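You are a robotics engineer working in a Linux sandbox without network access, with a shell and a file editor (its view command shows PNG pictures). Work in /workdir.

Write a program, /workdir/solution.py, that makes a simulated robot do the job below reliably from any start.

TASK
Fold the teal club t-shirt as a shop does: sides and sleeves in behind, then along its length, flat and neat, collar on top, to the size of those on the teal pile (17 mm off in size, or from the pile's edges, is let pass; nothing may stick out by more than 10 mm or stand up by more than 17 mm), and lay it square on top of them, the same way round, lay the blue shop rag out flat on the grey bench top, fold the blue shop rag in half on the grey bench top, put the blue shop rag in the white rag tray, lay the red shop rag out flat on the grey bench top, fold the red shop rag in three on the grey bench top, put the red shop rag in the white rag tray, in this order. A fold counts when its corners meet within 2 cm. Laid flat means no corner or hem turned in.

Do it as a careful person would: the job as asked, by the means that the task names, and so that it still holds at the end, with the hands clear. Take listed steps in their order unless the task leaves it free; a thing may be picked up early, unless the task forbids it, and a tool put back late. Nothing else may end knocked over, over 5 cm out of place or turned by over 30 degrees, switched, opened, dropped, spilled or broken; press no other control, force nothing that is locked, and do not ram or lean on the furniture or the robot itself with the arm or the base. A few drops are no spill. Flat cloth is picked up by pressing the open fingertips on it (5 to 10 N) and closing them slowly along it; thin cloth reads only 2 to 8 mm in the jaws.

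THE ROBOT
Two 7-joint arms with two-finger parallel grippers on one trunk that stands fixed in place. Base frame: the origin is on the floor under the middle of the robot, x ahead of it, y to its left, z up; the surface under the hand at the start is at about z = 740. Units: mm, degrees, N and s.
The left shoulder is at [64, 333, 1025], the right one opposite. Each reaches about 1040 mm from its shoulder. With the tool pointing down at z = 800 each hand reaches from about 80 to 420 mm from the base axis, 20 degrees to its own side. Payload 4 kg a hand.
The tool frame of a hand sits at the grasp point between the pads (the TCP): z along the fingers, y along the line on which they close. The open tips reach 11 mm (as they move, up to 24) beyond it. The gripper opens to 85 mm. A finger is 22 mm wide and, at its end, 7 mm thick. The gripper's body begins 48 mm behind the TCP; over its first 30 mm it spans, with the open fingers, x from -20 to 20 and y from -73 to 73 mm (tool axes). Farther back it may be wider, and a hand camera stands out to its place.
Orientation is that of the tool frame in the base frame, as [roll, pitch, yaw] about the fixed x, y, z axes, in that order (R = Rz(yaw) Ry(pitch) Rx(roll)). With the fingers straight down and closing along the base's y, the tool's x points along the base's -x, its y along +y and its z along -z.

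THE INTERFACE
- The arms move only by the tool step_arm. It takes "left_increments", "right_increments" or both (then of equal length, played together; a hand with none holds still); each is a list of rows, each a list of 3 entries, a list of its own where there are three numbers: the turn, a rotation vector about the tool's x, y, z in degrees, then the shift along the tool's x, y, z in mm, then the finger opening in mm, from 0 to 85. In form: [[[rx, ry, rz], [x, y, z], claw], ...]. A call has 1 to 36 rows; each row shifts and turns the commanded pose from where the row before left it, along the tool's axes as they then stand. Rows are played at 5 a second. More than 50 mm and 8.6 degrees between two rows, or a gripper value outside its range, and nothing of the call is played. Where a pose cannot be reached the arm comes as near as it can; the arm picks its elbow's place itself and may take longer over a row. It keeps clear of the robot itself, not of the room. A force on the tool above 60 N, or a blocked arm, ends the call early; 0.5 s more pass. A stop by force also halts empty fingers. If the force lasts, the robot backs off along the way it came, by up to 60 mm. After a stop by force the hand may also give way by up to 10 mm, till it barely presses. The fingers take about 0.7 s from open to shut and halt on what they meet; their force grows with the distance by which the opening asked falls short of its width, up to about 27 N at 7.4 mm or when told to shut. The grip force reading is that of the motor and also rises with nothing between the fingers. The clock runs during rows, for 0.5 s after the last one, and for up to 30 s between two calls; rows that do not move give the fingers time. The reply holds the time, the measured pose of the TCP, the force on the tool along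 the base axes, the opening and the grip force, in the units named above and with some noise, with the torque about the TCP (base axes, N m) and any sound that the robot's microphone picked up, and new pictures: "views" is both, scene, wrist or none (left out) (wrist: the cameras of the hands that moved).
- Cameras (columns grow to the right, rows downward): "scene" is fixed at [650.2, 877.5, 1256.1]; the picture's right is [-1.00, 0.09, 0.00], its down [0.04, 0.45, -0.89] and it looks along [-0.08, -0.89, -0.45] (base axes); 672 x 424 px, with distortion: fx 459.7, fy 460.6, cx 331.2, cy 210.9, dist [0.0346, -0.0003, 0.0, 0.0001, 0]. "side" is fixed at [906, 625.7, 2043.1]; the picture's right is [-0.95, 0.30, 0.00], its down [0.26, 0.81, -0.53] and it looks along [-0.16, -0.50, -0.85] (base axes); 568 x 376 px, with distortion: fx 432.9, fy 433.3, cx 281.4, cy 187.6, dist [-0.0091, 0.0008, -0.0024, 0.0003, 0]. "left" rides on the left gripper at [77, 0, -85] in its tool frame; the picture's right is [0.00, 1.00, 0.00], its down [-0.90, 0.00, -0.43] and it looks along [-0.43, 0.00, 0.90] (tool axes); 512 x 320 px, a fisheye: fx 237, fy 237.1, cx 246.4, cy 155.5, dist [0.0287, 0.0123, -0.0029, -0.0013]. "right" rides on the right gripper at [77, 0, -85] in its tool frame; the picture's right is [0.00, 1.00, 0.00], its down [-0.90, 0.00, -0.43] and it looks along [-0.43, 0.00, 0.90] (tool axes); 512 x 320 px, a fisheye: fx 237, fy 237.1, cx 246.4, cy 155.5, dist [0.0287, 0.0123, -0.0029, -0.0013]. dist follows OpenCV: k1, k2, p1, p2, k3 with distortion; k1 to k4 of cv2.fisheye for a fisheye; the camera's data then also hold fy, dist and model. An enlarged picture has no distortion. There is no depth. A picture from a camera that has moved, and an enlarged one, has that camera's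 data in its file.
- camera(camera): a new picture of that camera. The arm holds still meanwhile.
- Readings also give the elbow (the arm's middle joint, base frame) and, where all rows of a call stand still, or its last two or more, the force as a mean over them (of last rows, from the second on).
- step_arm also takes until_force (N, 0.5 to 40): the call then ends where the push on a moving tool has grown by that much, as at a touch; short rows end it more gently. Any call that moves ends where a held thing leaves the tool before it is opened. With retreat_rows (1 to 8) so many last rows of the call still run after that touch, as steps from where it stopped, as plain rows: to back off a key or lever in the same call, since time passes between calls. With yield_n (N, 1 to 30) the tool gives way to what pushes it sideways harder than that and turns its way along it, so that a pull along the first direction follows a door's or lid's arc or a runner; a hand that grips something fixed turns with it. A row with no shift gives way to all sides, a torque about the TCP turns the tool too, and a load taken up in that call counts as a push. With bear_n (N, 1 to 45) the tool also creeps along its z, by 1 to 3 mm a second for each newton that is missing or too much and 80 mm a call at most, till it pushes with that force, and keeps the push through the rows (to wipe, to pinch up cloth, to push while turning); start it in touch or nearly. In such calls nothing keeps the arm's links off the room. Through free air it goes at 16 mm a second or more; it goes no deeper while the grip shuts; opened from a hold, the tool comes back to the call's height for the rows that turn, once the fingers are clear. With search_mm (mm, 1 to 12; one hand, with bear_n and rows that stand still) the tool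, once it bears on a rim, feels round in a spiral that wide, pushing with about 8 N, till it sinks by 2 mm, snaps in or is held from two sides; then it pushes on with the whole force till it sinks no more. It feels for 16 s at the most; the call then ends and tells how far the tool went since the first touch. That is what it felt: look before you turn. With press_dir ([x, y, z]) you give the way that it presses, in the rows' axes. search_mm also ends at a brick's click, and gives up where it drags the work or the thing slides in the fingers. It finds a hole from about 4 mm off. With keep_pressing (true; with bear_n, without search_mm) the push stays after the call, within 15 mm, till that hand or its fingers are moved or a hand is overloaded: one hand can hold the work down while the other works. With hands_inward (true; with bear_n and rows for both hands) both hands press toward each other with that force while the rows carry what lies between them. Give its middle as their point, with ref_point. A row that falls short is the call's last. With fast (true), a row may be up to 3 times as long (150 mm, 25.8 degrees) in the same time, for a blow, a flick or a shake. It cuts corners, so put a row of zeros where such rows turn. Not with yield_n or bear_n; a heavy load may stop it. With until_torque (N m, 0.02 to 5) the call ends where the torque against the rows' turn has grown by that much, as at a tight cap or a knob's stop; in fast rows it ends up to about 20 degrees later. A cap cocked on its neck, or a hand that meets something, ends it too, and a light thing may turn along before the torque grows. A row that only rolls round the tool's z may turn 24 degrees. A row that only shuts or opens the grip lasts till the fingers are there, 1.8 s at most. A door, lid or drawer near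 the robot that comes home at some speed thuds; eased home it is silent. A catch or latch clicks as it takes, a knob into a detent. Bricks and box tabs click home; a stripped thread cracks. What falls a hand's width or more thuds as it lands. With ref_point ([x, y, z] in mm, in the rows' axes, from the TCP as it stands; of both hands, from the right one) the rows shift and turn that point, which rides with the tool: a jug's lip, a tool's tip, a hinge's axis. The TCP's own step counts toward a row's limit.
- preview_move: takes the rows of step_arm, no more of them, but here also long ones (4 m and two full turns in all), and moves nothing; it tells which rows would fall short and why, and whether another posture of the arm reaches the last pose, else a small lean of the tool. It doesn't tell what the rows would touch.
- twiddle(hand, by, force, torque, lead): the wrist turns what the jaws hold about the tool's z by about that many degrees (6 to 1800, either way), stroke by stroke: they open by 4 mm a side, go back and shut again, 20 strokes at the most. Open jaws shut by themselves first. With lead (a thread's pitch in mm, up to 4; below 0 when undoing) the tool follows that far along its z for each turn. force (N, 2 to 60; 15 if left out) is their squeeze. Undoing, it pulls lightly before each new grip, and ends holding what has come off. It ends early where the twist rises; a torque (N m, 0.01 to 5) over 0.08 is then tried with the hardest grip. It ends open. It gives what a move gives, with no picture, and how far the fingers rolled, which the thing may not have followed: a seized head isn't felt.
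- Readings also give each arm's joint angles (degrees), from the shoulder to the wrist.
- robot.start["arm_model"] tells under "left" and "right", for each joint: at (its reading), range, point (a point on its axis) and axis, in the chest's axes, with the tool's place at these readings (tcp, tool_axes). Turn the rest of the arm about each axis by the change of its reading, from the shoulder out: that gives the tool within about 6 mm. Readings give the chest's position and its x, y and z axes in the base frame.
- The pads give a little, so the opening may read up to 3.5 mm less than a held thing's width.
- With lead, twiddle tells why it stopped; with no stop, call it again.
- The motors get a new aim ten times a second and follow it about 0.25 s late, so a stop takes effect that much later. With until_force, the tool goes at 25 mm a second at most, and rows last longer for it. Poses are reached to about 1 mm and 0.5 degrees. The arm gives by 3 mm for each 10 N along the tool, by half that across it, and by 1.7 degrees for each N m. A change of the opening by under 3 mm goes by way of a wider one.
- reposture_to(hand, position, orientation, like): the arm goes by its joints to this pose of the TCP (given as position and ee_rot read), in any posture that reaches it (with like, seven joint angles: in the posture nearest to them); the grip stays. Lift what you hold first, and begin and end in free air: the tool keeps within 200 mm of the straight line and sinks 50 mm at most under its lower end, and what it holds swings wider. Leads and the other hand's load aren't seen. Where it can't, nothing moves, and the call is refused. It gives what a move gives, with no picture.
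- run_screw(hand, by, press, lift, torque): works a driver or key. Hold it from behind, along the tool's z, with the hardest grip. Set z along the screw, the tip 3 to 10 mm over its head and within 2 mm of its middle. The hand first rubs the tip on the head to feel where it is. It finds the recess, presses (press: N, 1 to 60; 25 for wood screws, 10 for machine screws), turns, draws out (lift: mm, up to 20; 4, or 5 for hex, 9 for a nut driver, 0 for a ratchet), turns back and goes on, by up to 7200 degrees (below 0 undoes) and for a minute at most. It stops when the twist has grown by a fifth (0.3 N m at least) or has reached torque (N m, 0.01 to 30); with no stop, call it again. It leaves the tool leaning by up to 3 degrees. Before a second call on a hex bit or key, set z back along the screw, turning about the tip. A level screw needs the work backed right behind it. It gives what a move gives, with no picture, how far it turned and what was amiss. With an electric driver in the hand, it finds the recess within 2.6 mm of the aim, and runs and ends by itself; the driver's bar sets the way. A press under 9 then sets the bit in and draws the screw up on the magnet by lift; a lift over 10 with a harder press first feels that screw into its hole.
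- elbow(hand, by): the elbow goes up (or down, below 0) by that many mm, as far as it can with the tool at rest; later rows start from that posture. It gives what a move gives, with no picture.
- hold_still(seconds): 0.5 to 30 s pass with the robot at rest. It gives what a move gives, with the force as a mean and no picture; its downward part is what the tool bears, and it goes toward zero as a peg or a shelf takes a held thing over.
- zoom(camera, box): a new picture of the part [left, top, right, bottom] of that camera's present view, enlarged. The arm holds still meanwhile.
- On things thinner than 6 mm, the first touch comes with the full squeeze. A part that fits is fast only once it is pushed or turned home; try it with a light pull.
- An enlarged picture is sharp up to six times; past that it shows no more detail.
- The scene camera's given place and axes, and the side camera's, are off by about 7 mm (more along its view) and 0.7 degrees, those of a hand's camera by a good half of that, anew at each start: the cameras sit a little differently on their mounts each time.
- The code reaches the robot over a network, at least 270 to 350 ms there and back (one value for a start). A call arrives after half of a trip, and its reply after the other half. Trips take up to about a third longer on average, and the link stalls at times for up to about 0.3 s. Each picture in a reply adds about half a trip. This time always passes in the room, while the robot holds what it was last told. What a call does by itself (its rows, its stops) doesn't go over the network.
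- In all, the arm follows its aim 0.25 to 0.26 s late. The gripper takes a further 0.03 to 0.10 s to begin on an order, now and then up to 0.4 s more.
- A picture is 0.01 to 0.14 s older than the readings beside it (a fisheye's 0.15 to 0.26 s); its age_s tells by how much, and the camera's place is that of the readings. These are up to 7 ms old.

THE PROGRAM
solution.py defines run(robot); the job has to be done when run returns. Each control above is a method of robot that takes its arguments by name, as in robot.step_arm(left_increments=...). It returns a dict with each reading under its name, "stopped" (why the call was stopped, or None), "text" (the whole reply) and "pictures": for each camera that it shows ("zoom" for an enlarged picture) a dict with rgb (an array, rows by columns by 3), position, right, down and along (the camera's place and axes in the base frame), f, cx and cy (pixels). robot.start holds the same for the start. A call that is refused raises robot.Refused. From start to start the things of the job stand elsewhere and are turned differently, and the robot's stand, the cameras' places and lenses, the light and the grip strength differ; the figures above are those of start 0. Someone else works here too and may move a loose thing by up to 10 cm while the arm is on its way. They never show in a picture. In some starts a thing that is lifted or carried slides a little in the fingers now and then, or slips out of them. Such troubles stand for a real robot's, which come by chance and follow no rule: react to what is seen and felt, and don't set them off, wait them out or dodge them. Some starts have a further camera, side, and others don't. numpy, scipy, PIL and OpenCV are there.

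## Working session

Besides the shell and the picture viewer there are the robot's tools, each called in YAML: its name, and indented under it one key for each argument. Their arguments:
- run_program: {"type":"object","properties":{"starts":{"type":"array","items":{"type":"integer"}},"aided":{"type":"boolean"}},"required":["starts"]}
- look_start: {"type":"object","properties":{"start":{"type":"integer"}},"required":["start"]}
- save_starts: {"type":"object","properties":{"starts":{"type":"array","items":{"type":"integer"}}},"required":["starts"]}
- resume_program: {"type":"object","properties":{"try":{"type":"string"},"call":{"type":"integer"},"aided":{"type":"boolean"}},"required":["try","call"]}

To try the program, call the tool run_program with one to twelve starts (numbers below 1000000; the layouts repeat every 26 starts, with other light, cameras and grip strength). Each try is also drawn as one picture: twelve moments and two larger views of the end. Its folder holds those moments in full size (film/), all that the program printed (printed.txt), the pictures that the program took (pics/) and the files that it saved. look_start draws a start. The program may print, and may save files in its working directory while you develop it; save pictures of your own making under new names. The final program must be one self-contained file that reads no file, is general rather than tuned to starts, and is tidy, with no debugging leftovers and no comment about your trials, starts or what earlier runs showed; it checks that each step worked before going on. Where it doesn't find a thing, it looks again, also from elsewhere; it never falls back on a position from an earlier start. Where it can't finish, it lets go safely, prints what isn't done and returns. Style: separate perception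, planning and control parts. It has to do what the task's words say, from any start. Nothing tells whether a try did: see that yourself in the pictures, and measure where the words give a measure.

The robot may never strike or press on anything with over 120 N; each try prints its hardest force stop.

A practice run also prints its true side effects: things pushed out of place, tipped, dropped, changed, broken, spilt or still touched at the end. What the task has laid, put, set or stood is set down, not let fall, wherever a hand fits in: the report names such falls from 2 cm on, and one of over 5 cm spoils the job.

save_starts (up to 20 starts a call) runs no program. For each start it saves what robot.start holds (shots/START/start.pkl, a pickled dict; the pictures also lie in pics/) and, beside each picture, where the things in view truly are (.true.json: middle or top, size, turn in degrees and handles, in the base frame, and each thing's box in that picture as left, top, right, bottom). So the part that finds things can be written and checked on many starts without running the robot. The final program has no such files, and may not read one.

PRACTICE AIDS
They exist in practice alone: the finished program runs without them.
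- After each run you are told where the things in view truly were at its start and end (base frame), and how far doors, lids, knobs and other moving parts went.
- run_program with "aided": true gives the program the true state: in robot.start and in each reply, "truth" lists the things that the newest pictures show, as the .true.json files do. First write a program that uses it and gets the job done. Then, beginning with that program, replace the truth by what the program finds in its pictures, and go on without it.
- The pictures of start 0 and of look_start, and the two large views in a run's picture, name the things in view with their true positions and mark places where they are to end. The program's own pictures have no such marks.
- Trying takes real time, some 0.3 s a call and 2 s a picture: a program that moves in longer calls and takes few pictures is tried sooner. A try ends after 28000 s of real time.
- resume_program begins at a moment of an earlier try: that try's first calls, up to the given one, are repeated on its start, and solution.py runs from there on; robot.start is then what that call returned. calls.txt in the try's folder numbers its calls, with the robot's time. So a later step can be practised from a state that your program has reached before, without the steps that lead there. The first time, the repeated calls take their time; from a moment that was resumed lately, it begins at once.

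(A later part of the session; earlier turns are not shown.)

```bash
cd /workdir; ls; ls src exp tools old; wc -l src/*.py; cat tools/b.sh
```

```text
exp
log.txt
old
out
pics
runs
shots
solution.py
src
start0
tools
exp:
e1.py
e10.py
e11.py
e12.py
e13.py
e14.py
e15.py
e16.py
e17.py
e2.py
e3.py
e4.py
e5.py
e6.py
e7.py
e8.py
e9.py
rg.py

old:
base0.py
c_ctl.py
dev0.py
dev1.py
kin0.py
see0.py
src011
src018

src:
a_head.py
b_kin.py
d_cam.py
dev_starts.py
e_see.py
f_fit.py
g_plan.py
h_ctl.py
i_eyes.py
j_moves.py
k_job.py
l_rags.py
z_dev.py

tools:
b.sh
crop.py
dd.py
grid.py
load.py
m.sh
mock.py
mont.py
overview.py
rows.py
shape.py
sheet.py
sum.sh
t_cal.py
t_col.py
t_fit.py
t_flat.py
t_lay.py
t_map.py
t_pink.py
t_red.py
t_things.py
   55 src/a_head.py
  208 src/b_kin.py
  174 src/d_cam.py
    2 src/dev_starts.py
  158 src/e_see.py
  164 src/f_fit.py
  276 src/g_plan.py
  306 src/h_ctl.py
  129 src/i_eyes.py
  121 src/j_moves.py
   15 src/k_job.py
  129 src/l_rags.py
   87 src/z_dev.py
 1824 total
#!/bin/bash
cd /workdir; cat src/[a-y]_*.py src/dev_starts.py src/z_dev.py exp/$1.py > solution.py
```

```bash
cd /workdir; cat src/a_head.py src/b_kin.py src/d_cam.py src/e_see.py
```

```text
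import contextlib
import copy
import itertools
import math
import time

import cv2
import numpy as np
from scipy import ndimage
from scipy.optimize import least_squares, minimize
from scipy.spatial.transform import Rotation

HANDS = ("left", "right")
OTHER = {"left": "right", "right": "left"}
SIDE = {"left": 1.0, "right": -1.0}
BENCH = 740.0
TRAY_SIZE = (330.0, 200.0)
TRAY_RIM = BENCH + 28
PILE_SIZE = (217.0, 179.0)
PILE_TOP = BENCH + 40
CLOTHS = {"teal": "teal t-shirt", "blue": "blue rag", "red": "red rag"}


class Trouble(Exception):
    """A step could not be carried out."""


class NoWay(Trouble):
    """The arms cannot make a move; nothing was done."""


def unit(v):
    v = np.asarray(v, float)
    return v / max(np.linalg.norm(v), 1e-9)


def length(v):
    return float(np.linalg.norm(v))


def heading(v):
    return math.degrees(math.atan2(v[1], v[0]))


def direction(degrees):
    return np.array([math.cos(math.radians(degrees)), math.sin(math.radians(degrees))])


def left_of(v):
    return np.array([-v[1], v[0]])


def wrap(degrees, period=360.0):
    return (degrees + period / 2) % period - period / 2


# ======================================================================================
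# Kinematics
# ======================================================================================
# A pose is [x, y, z, yaw, lean_x, lean_y]: the TCP's place, the turn about the fingers
# (not wrapped, so that it also tells which way round the wrist goes) and the angle by
# which the fingers lean away from straight down, as a vector along the bench.

FINGERS_DOWN = np.diag([-1.0, 1.0, -1.0])
CAMERA_ON_TOOL = np.array([77.0, 0.0, -85.0])
CAMERA_AXES = np.array([[0.0, 1.0, 0.0], [-0.902, 0.0, -0.432], [-0.432, 0.0, 0.902]])
HAND_BALLS = np.array([(0, 0, -240), (0, 0, -170), (0, 0, -110), (0, 0, -65), CAMERA_ON_TOOL,
                       (0, 45, -55), (0, -45, -55), (0, 0, -15), (0, 0, 22)], float)
BALL_RADII = np.array([52, 52, 52, 65, 55, 50, 50, 55, 50, 48, 48, 42, 28, 22, 22, 26, 18], float)
ROW_TURN = 7.9


def turn_matrix(axis, radians):
    x, y, z = axis
    c, s = math.cos(radians), math.sin(radians)
    k = 1 - c
    return np.array([[c + x * x * k, x * y * k - z * s, x * z * k + y * s],
                     [y * x * k + z * s, c + y * y * k, y * z * k - x * s],
                     [z * x * k - y * s, z * y * k + x * s, c + z * z * k]])


def lean_matrix(lean):
    size = math.hypot(lean[0], lean[1])
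    if size < 1e-6:
        return np.eye(3)
    return turn_matrix((lean[1] / size, -lean[0] / size, 0.0), math.radians(size))


def tool_axes(pose):
    return lean_matrix(pose[4:6]) @ turn_matrix((0, 0, 1), math.radians(pose[3])) @ FINGERS_DOWN


def tool_at(place, yaw, lean=(0.0, 0.0), point=(0.0, 0.0, 0.0)):
    """The pose that puts a point of the tool at a place."""
    pose = np.array([*place, yaw, *lean], float)
    pose[:3] -= tool_axes(pose) @ point
    return pose


def shifted(pose, xy=(0.0, 0.0), up=0.0):
    return pose + (*xy, up, 0.0, 0.0, 0.0)


def turn_vector(matrix):
    axis = 0.5 * np.array([matrix[2, 1] - matrix[1, 2], matrix[0, 2] - matrix[2, 0],
                           matrix[1, 0] - matrix[0, 1]])
    sine = length(axis)
    return axis if sine < 1e-9 else axis * math.atan2(sine, (np.trace(matrix) - 1) / 2) / sine


def fingertips(opening=0.0):
    """The point between the fingertips; they swing on arcs, so it depends on the opening."""
    return np.array([0.0, 0.0, 24.0 - 57.0 + math.sqrt(57.0 ** 2 - (opening / 2 - 5.0) ** 2)])


class Arm:
    """The joints of one arm."""

    def __init__(self, model, chest):
        self.at = np.array(model["at"], float)
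        self.low, self.high = np.array(model["range"], float).T
        self.points = np.array(model["point"], float) + chest
        self.axes = np.array([unit(a) for a in model["axis"]])
        self.tcp = np.array(model["tcp"], float) + chest
        self.tool = Rotation.from_matrix(np.array(model["tool_axes"], float).T).as_matrix()
        self.shoulder = np.array([*self.points[0, :2], self.points[1, 2]])
        self.upper = length(self.points[3] - self.shoulder)
        self.fore = length(self.points[5] - self.points[3])
        self.hand = length(self.tcp - self.points[5])
        self.roll_sense = np.sign(self.axes[6] @ self.tool[:, 2])
        self.base_sense = np.sign(self.axes[0, 2])

    def forward(self, joints):
        """The tool's place and axes, and each joint's point and axis."""
        turn, shift = np.eye(3), np.zeros(3)
        points, axes = np.empty((7, 3)), np.empty((7, 3))
        for i in range(7):
            points[i] = turn @ self.points[i] + shift
            axes[i] = turn @ self.axes[i]
            turn = turn @ turn_matrix(self.axes[i], math.radians(joints[i] - self.at[i]))
            shift = points[i] - turn @ self.points[i]
        return turn @ self.tcp + shift, turn @ self.tool, points, axes

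    def solve(self, joints, pose, rounds=8, like=None):
        """The nearest joint angles for a pose, or None. With like, they are drawn toward these."""
        goal = tool_axes(pose)
        joints = np.array(joints, float)
        for done in range(rounds):
            tcp, tool, points, axes = self.forward(joints)
            miss = np.concatenate([(pose[:3] - tcp) / 1000, 0.3 * turn_vector(goal @ tool.T)])
            drawing = like is not None and done < rounds - 6
            if length(miss) < 7e-4 and not drawing:
                return joints
            lever = tcp - points
            swing = axes[:, [1, 2, 0]] * lever[:, [2, 0, 1]] - axes[:, [2, 0, 1]] * lever[:, [1, 2, 0]]
            jacobian = np.vstack([swing.T / 1000, 0.3 * axes.T])
            wish = 0.4 * np.radians(like - joints) if drawing else np.zeros(7)
            free = np.ones(7)
            for _ in range(3):
                used = jacobian * free
                step = wish * free + used.T @ np.linalg.solve(
                    used @ used.T + 2e-5 * np.eye(6), miss - used @ wish)
                stuck = ((joints >= self.high - 2) & (step > 0)) | ((joints <= self.low + 2) & (step < 0))
                if not stuck.any():
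                    break
                free[stuck] = 0
            step = np.degrees(step)
            joints = np.clip(joints + step * min(1.0, 15 / max(np.abs(step).max(), 1e-9)),
                             self.low + 2, self.high - 2)
        return None

    def upright(self, pose):
        """The arm's bearing and its three bends for a pose, with the elbow straight up."""
        fingers = tool_axes(pose)[:, 2]
        wrist = pose[:3] - self.hand * fingers - self.shoulder
        out, span = math.hypot(wrist[0], wrist[1]), length(wrist)
        reach = min(span, self.upper + self.fore - 1)
        at_shoulder = math.acos(np.clip((self.upper ** 2 + reach ** 2 - self.fore ** 2) / (2 * self.upper * reach), -1, 1))
        at_elbow = math.acos(np.clip((reach ** 2 - self.upper ** 2 - self.fore ** 2) / (2 * self.upper * self.fore), -1, 1))
        dip = math.atan2(out, wrist[2]) - at_shoulder
        forearm = np.array([*(math.sin(dip + at_elbow) * unit(wrist[:2])), math.cos(dip + at_elbow)])
        bend = math.acos(np.clip(forearm @ fingers, -1, 1))
        return heading(wrist), math.degrees(dip), math.degrees(at_elbow), math.degrees(bend), span

    def natural(self, pose, swivel=0.0):
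        """Joint angles for a pose with the elbow up (or swung aside by about swivel), or None."""
        bearing, dip, elbow, bend, _ = self.upright(pose)
        roll = self.roll_sense * (180 + bearing - pose[3])
        like = np.array([self.base_sense * bearing + swivel / 2, max(dip, 10), swivel, elbow, -swivel / 2, bend, roll])
        joints = self.solve(np.clip(like, self.low + 5, self.high - 5), pose, rounds=22, like=like)
        return joints if joints is not None and abs(joints[6] - roll) < 150 else None

    def at_ease(self, pose):
        """Whether a pose leaves the joints some play."""
        _, _, _, bend, span = self.upright(pose)
        return bend < 104 and 262 < span < self.upper + self.fore - 25

    def posed(self, place, yaw, lean=(0.0, 0.0), point=(0.0, 0.0, 0.0)):
        """The pose that puts a point of the tool at a place, leaning as nearly so as the arm allows."""
        outward = unit(np.asarray(place[:2]) - self.shoulder[:2])
        for more in sorted(range(-45, 91, 3), key=abs):
            pose = tool_at(place, yaw, np.add(lean, more * outward), point)
            if self.at_ease(pose):
                break
        return pose

    def mid_yaw(self, xy):
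        """The yaw at which the last joint stands in the middle of its range."""
        return 180 + heading(np.asarray(xy[:2]) - self.shoulder[:2])

    def yaws(self, xy, yaw, period=180.0):
        """Of the yaws that are alike, those that the last joint allows; the easiest first."""
        middle = self.mid_yaw(xy)
        nearest = wrap(yaw - middle, period)
        return [middle + off for off in (nearest, nearest - math.copysign(period, nearest)) if abs(off) < 160]

    def pose_of(self, place, angles, joints):
        axes = Rotation.from_euler("xyz", angles, degrees=True).as_matrix()
        fingers = axes[:, 2]
        lean = math.degrees(math.acos(np.clip(-fingers[2], -1, 1))) * unit(fingers[:2])
        yaw = heading((lean_matrix(lean).T @ axes @ FINGERS_DOWN)[:, 0])
        expected = self.mid_yaw(place - self.hand * fingers) - self.roll_sense * joints[6]
        return tool_at(place, expected + wrap(yaw - expected), lean)

    def balls(self, joints):
        """The centres of balls that cover the arm; the last one is at the fingertips."""
        tcp, tool, points, _ = self.forward(joints)
        upper = self.shoulder + np.outer((0.3, 0.55, 0.8), points[3] - self.shoulder)
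        fore = points[3] + np.outer((0, 0.25, 0.5, 0.75, 1), points[5] - points[3])
        return np.vstack([upper, fore, tcp + HAND_BALLS @ tool.T])

    def trace(self, joints, poses):
        """The joint angles at the last of these poses and the balls at each; None if one is out of reach."""
        balls = []
        for pose in poses:
            joints = self.solve(joints, pose)
            if joints is None or np.abs(joints[[0, 2]]).max() > 125:
                return None
            balls.append(self.balls(joints))
        return joints, np.array(balls)

    def sweep(self, first, last):
        """The balls on the way from one posture to another by the joints."""
        return np.array([self.balls(joints) for joints in np.linspace(first, last, 12)])


def in_step(starts, ways, pace):
    """Cuts the ways of one or both hands into rows that keep step with each other."""
    rows = {h: [] for h in ways}
    last = dict(starts)
    for i, step in enumerate(np.broadcast_to(pace, len(next(iter(ways.values()))))):
        changes = {h: ways[h][i] - last[h] for h in ways}
        count = max(math.ceil(max(length(c[:3]) / step, length(c[3:]) / ROW_TURN, 1) - 1e-6) for c in changes.values())
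        for h in ways:
            rows[h] += [last[h] + changes[h] * k / count for k in range(1, count + 1)]
            last[h] = ways[h][i]
    return rows


def arms_apart(first, second):
    """The least gap between two arms along their rows of balls."""
    gaps = np.linalg.norm(first[..., :, None, :] - second[..., None, :, :], axis=-1)
    return (gaps - BALL_RADII[:, None] - BALL_RADII).min() - 14


# ======================================================================================
# Perception: cameras
# ======================================================================================

class Grid:
    """A top view of part of the bench: rows run toward the robot, columns to its right."""

    def __init__(self, low, high, cell):
        self.cell = cell
        self.corner = np.array(high, float)
        self.shape = tuple(int(v) for v in np.ceil((self.corner - np.asarray(low)) / cell))

    @classmethod
    def around(cls, points, margin, cell):
        points = np.reshape(points, (-1, 2))
        return cls(points.min(0) - margin, points.max(0) + margin, cell)

    def places(self):
        return self.corner - self.cell * np.stack(np.indices(self.shape), -1)

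    def place(self, cells):
        return self.corner - self.cell * np.asarray(cells, float)

    def index(self, places):
        return (self.corner - np.asarray(places, float)) / self.cell

    def points(self, mask):
        return self.place(np.argwhere(mask))

    def read(self, image, places):
        cells = np.moveaxis(self.index(places), -1, 0)
        return ndimage.map_coordinates(image, cells, order=1, mode="nearest")

    def fill(self, polygon):
        mask = np.zeros(self.shape, np.uint8)
        cv2.fillPoly(mask, [np.round(self.index(polygon)[:, ::-1] * 8).astype(np.int32)], 1, shift=3)
        return mask > 0


class View:
    """A picture of a hand's camera; mount corrects the camera's turn (radians) and place."""

    FINGER = np.array([[x, y, z] for x in (-12, 12) for y, z in ((40, 11), (51, 11), (39, -25), (80, -25), (80, -70))])
    PALM = np.array([[x, y, z] for x in (-22, 30) for y in (-80, 80) for z in (-44, -80)])

    def __init__(self, picture, mount=np.zeros(6), bench_colour=(0.0, 0.0)):
        self.rgb, self.bench_colour = picture["rgb"], bench_colour
        self.given_axes = np.array([picture["right"], picture["down"], picture["along"]], float)
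        self.given_place = np.array(picture["position"], float)
        self.focal = np.array([picture["f"], picture.get("fy", picture["f"])], float)
        self.middle = np.array([picture["cx"], picture["cy"]], float)
        self.bend = np.array(picture["dist"], float) if picture.get("model") == "fisheye" else None
        self.clear = self.clear_of_fingers()
        self.correct(mount)

    def from_pose(self, pose):
        """The view that the camera will have at a pose of its hand."""
        view, axes = copy.copy(self), tool_axes(pose)
        view.axes, view.place = CAMERA_AXES @ axes.T, pose[:3] + axes @ CAMERA_ON_TOOL
        return view

    def correct(self, mount):
        self.axes = Rotation.from_rotvec(mount[:3]).as_matrix() @ self.given_axes
        self.place = self.given_place + mount[3:] @ self.given_axes

    def pixels(self, rays):
        across = np.hypot(rays[..., 0], rays[..., 1]) + 1e-9
        angle = np.arctan2(across, rays[..., 2])
        if self.bend is None:
            radius = np.tan(np.minimum(angle, 1.3))
        else:
            radius = angle * np.polyval([*self.bend[::-1], 1], np.minimum(angle, 1.3) ** 2)
        return rays[..., :2] * (radius / across)[..., None] * self.focal + self.middle

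    def rays(self, places, z):
        """The lines of sight to places at a height, in the camera's axes."""
        places = np.asarray(places, float)
        return (np.concatenate([places, np.full(places.shape[:-1] + (1,), z)], -1) - self.place) @ self.axes.T

    def project(self, places, z):
        return self.pixels(self.rays(places, z))

    def meet(self, rays, z):
        """Where lines of sight meet a height."""
        rays = rays @ self.axes
        return self.place[:2] + rays[..., :2] * (z - self.place[2]) / rays[..., 2:]

    def clear_of_fingers(self):
        """The pixels that the open fingers do not hide."""
        mask = np.ones(self.rgb.shape[:2], np.uint8)
        for part in (self.FINGER, self.FINGER * (1, -1, 1), self.PALM):
            rays = (part - CAMERA_ON_TOOL) @ CAMERA_AXES.T
            outline = np.concatenate([a + (rays - a) * t for a in rays for t in (0, 0.25, 0.5)])
            spots = np.clip(self.pixels(outline), -4000, 4000).astype(np.int32)
            cv2.fillConvexPoly(mask, cv2.convexHull(spots), 0)
        return mask

    def sees(self, places, z):
        rays = self.rays(places, z)
        spots = np.moveaxis(self.pixels(rays)[..., ::-1], -1, 0)
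        return (ndimage.map_coordinates(self.clear, spots, order=0) > 0) & (
            rays[..., 2] > 0.52 * np.linalg.norm(rays, axis=-1))

    def top(self, grid, z):
        """The picture as seen from straight above, and where it holds anything."""
        places = grid.places()
        spots = self.project(places, z).astype(np.float32)
        return cv2.remap(self.rgb, spots, None, cv2.INTER_CUBIC, borderMode=cv2.BORDER_REPLICATE), self.sees(places, z)


def log_colours(image, blur=0.8):
    """Brightness, redness and blueness, on scales on which the light only adds an offset."""
    red, green, blue = np.moveaxis(np.log(cv2.GaussianBlur(image.astype(np.float32), (0, 0), blur) + 3), -1, 0)
    return np.stack([(red + green + blue) / 3, red - green, blue - green], -1)


def grain_matches(first, second, grid, reach):
    """Pairs of places at which two top views show the same patch of the bench's grain."""
    (a, a_good), (b, b_good) = first, second
    half, pairs = 18, []
    both = cv2.erode((a_good & b_good).astype(np.uint8), np.ones((2 * half + 1,) * 2), borderValue=0)
    edge = half + reach
    for row in range(edge, grid.shape[0] - edge, half):
        for column in range(edge, grid.shape[1] - edge, half):
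            if not both[row, column]:
                continue
            score = cv2.matchTemplate(b[row - edge:row + edge + 1, column - edge:column + edge + 1],
                                      a[row - half:row + half + 1, column - half:column + half + 1],
                                      cv2.TM_CCOEFF_NORMED)
            i, k = np.unravel_index(score.argmax(), score.shape)
            if score[i, k] > 0.5 and 0 < i < 2 * reach and 0 < k < 2 * reach:
                fine = [(s[0] - s[2]) / (2 * (s[0] - 2 * s[1] + s[2]) - 1e-9)
                        for s in (score[i - 1:i + 2, k], score[i, k - 1:k + 2])]
                pairs.append([(row, column), (row + i - reach + fine[0], column + k - reach + fine[1])])
    return grid.place(np.reshape(pairs, (-1, 2, 2)))


def bench_grain(view, grid):
    image, seen = view.top(grid, BENCH)
    colours = log_colours(image)
    usual = np.median(colours[seen], axis=0)
    good = seen & (np.abs(colours - usual) < (0.45, 0.07, 0.07)).all(-1)
    grain = colours[..., 0] - cv2.GaussianBlur(colours[..., 0], (0, 0), 5)
    return np.clip(grain, -0.06, 0.06), cv2.morphologyEx(good.astype(np.uint8), cv2.MORPH_CLOSE, np.ones((3, 3))) > 0


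def calibrate(shots):
    """The mounts of the hands' cameras that make these pictures agree on the bench's grain."""
    grid = Grid((220, -500), (960, 560), 2.0)
    views = [View(picture) for _, picture in shots]
    doubt = np.array(2 * ([0.007] * 3 + [3.0] * 3))

    def apply(errors):
        mounts = dict(zip(HANDS, (errors * doubt).reshape(2, 6)))
        for (hand, _), view in zip(shots, views):
            view.correct(mounts[hand])
        return mounts

    def misses(errors):
        apply(errors)
        return np.concatenate([(a.meet(ra, BENCH) - b.meet(rb, BENCH)).ravel() for a, ra, b, rb in links] + [errors])

    errors = np.zeros(12)
    for reach in (10, 3):
        apply(errors)
        grains = [bench_grain(view, grid) for view in views]
        links = []
        for i, k in itertools.combinations(range(len(views)), 2):
            pairs = grain_matches(grains[i], grains[k], grid, reach)
            links.append((views[i], views[i].rays(pairs[:, 0], BENCH), views[k], views[k].rays(pairs[:, 1], BENCH)))
        errors = least_squares(misses, errors, loss="soft_l1").x
    return apply(errors)


# ======================================================================================
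# Perception: things on the bench
# ======================================================================================

class Box:
    """A rectangle on the bench: its middle, the way its length points, its length and width."""

    def __init__(self, centre, axis, size):
        self.centre, self.axis, self.size = np.array(centre, float), unit(axis), np.array(size, float)

    @classmethod
    def around(cls, points, hint):
        """The least rectangle round the points, with the axis that lies nearest to hint."""
        centre, size, angle = cv2.minAreaRect(np.asarray(points, np.float32))
        quarters = round(wrap(heading(hint) - angle) / 90)
        return cls(centre, direction(angle + 90 * quarters), size[::-1] if quarters % 2 else size)

    def at(self, along, across):
        return self.centre + along * self.axis + across * left_of(self.axis)

    def local(self, places):
        return (np.asarray(places) - self.centre) @ np.array([self.axis, left_of(self.axis)]).T

    def outline(self, margin=0.0):
        half = self.size / 2 + margin
        return np.array([self.at(*(half * signs)) for signs in ((1, 1), (1, -1), (-1, -1), (-1, 1))])

    def distance(self, places):
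        return np.linalg.norm(np.maximum(np.abs(self.local(places)) - self.size / 2, 0), axis=-1)


class Sight:
    """Pictures merged into one top view of colours, measured against the bench's colour."""

    def __init__(self, grid, z, views):
        self.grid, self.z = grid, z
        self.colours = np.zeros(grid.shape + (3,), np.float32)
        self.merit = np.zeros(grid.shape)
        self.slant = np.zeros(grid.shape + (2,))
        for view in views:
            self.add(view)

    def add(self, view):
        image, seen = view.top(self.grid, self.z)
        colours = log_colours(image, 1.0 / self.grid.cell + 0.2) - (0, *view.bench_colour)
        bare = seen & (np.abs(colours[..., 1:]) < 0.05).all(-1)
        colours[..., 0] -= np.median(colours[..., 0][bare]) if bare.any() else 4.7
        height = view.place[2] - self.z
        slant = (view.place[:2] - self.grid.places()) / height
        merit = seen * view.focal[0] / height / (1 + (slant ** 2).sum(-1))
        better = merit > self.merit
        self.colours[better], self.merit[better], self.slant[better] = colours[better], merit[better], slant[better]

    def taken_by(self, box, top):
        """Where the pictures show a box of this height."""
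        places = self.grid.places()
        return (box.distance(places) < 14) | (box.distance(places + self.slant * (top - self.z)) < 6)

    def tint(self, name):
        bright, red, blue = np.moveaxis(self.colours, -1, 0)
        return (self.merit > 0) & {
            "teal": (red < -0.22) & (blue < -0.6 * red) & (blue > -0.2),
            "blue": (blue > 0.2) & (red < 0) & (blue > -0.9 * red),
            "red": (red > 0.42) & (blue > -0.2) & (blue < 0.04),
            "pink": (red > 0.13) & (red < 0.65) & (blue > 0.035) & (blue < 0.2),
            "bench": (np.abs(red) < 0.045) & (np.abs(blue) < 0.1)}[name]

    def cloths(self, colour, least, without=False):
        """The patches of this colour, with their prints, of at least so many square mm; largest first."""
        mask = self.tint(colour)
        if colour == "teal":
            near = ndimage.distance_transform_edt(~mask) * self.grid.cell < 22
            printed = self.tint("pink") | ((self.colours[..., 0] > 0.4) & ndimage.binary_erosion(
                near, iterations=round(22 / self.grid.cell)))
            mask |= near & printed
        mask = ndimage.binary_opening(ndimage.binary_closing(mask) & ~np.asarray(without))
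        labels, count = ndimage.label(mask)
        found = [ndimage.binary_fill_holes(labels == 1 + i) for i, size in enumerate(np.bincount(labels.ravel())[1:])
                 if size * self.grid.cell ** 2 > least / 2]
        return sorted((m for m in found if self.area(m) > least), key=self.area, reverse=True)

    def area(self, mask):
        return mask.sum() * self.grid.cell ** 2

    def cut_off(self, mask):
        """The places at which a patch runs out of what was seen."""
        unseen = ndimage.binary_dilation(self.merit == 0, iterations=3, border_value=1)
        return self.grid.points(mask & unseen)


def bench_colour(view):
    image, seen = view.top(Grid((250, -400), (750, 400), 4.0), BENCH)
    tints = log_colours(image)[seen][:, 1:]
    usual = np.median(tints, axis=0)
    return np.median(tints[(np.abs(tints - usual) < 0.08).all(-1)], axis=0)


def bench_end(sight, side):
    """The first edge, going out to one side, that runs straight along the whole bench."""
    grid = sight.grid
    places = grid.places()
    things = sight.tint("teal") | sight.tint("blue") | sight.tint("red") | (sight.merit == 0)
    band = (places[..., 0] > 220) & ~ndimage.binary_dilation(things, iterations=6)
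    steps = ndimage.gaussian_filter(sight.colours, (2, 1, 0), (0, 1, 0)) * (1, 4, 4)
    columns = np.flatnonzero((band.sum(0) * grid.cell > 150) & (side * places[0, :, 1] > 400))[::-side]
    strength = np.array([length(np.median(steps[band[:, c], c], axis=0)) for c in columns])
    first = np.flatnonzero(strength > 0.35 * strength.max())[0]
    return places[0, columns[first + strength[first:first + 3].argmax()], 1]


def find_pile(sight, near=None):
    """The top shirt of the pile, its axis pointing to the collar; None if it isn't in view."""
    pink = sight.tint("pink")
    best, found = 0.0, None
    for mask in sight.cloths("teal", 20000):
        points, flower = sight.grid.points(mask), sight.grid.points(mask & pink)
        if sight.area(mask & pink) < 1200:
            continue
        box = Box.around(points, points.mean(0) - flower.mean(0))
        filled = sight.area(mask) / box.size.prod()
        if filled > best and (near is None or length(box.centre - near) < 160):
            best, found = filled, box
    return found


def find_tray(sight, wall):
    """The tray's rim, in a top view at the rim's height; wall is where that view leaves the bench."""
    grid = sight.grid
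    bright, red, _ = np.moveaxis(sight.colours, -1, 0)
    places = grid.places()
    known = (sight.merit > 0) & (places[..., 0] > 200) & (places[..., 1] > wall)
    known &= ~ndimage.binary_dilation(sight.tint("red") | sight.tint("blue") | sight.tint("teal"), iterations=3)
    white = known * (np.clip(red / 0.08, 0, 1) + np.clip(bright / 0.3, 0, 1) - 0.9).astype(np.float32)
    slopes = [known * ndimage.gaussian_filter(bright, 1.5 / grid.cell, order) / grid.cell for order in ((1, 0), (0, 1))]
    stamp = Grid((-210, -210), (210, 210), grid.cell)
    tries = []
    for angle in range(0, 180, 4):
        shape = stamp.fill(Box((0, 0), direction(angle), TRAY_SIZE).outline()).astype(np.float32)
        score = cv2.filter2D(white, -1, shape / shape.sum(), borderType=cv2.BORDER_CONSTANT)
        tries.append((score.max(), *grid.place(np.unravel_index(score.argmax(), score.shape)), angle))
    score, *rough = max(tries)
    if score < 0.1:
        return None

    def edge(guess):
        box = Box(guess[:2], direction(guess[2]), TRAY_SIZE)
        corners, total = box.outline(), 0.0
        for a, b in zip(corners, np.roll(corners, 1, 0)):
            along, out = np.linspace(a, b, 40), unit((a + b) / 2 - box.centre)
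            total += np.clip(out[0] * grid.read(slopes[0], along) + out[1] * grid.read(slopes[1], along),
                             -0.02, 0.05).mean()
        return total

    for steps in ((4, 4, 1.5), (1, 1, 0.4)):
        rough = max((rough + np.multiply(k, steps) for k in itertools.product(range(-3, 4), repeat=3)), key=edge)
    return Box(rough[:2], direction(rough[2]), TRAY_SIZE)
```

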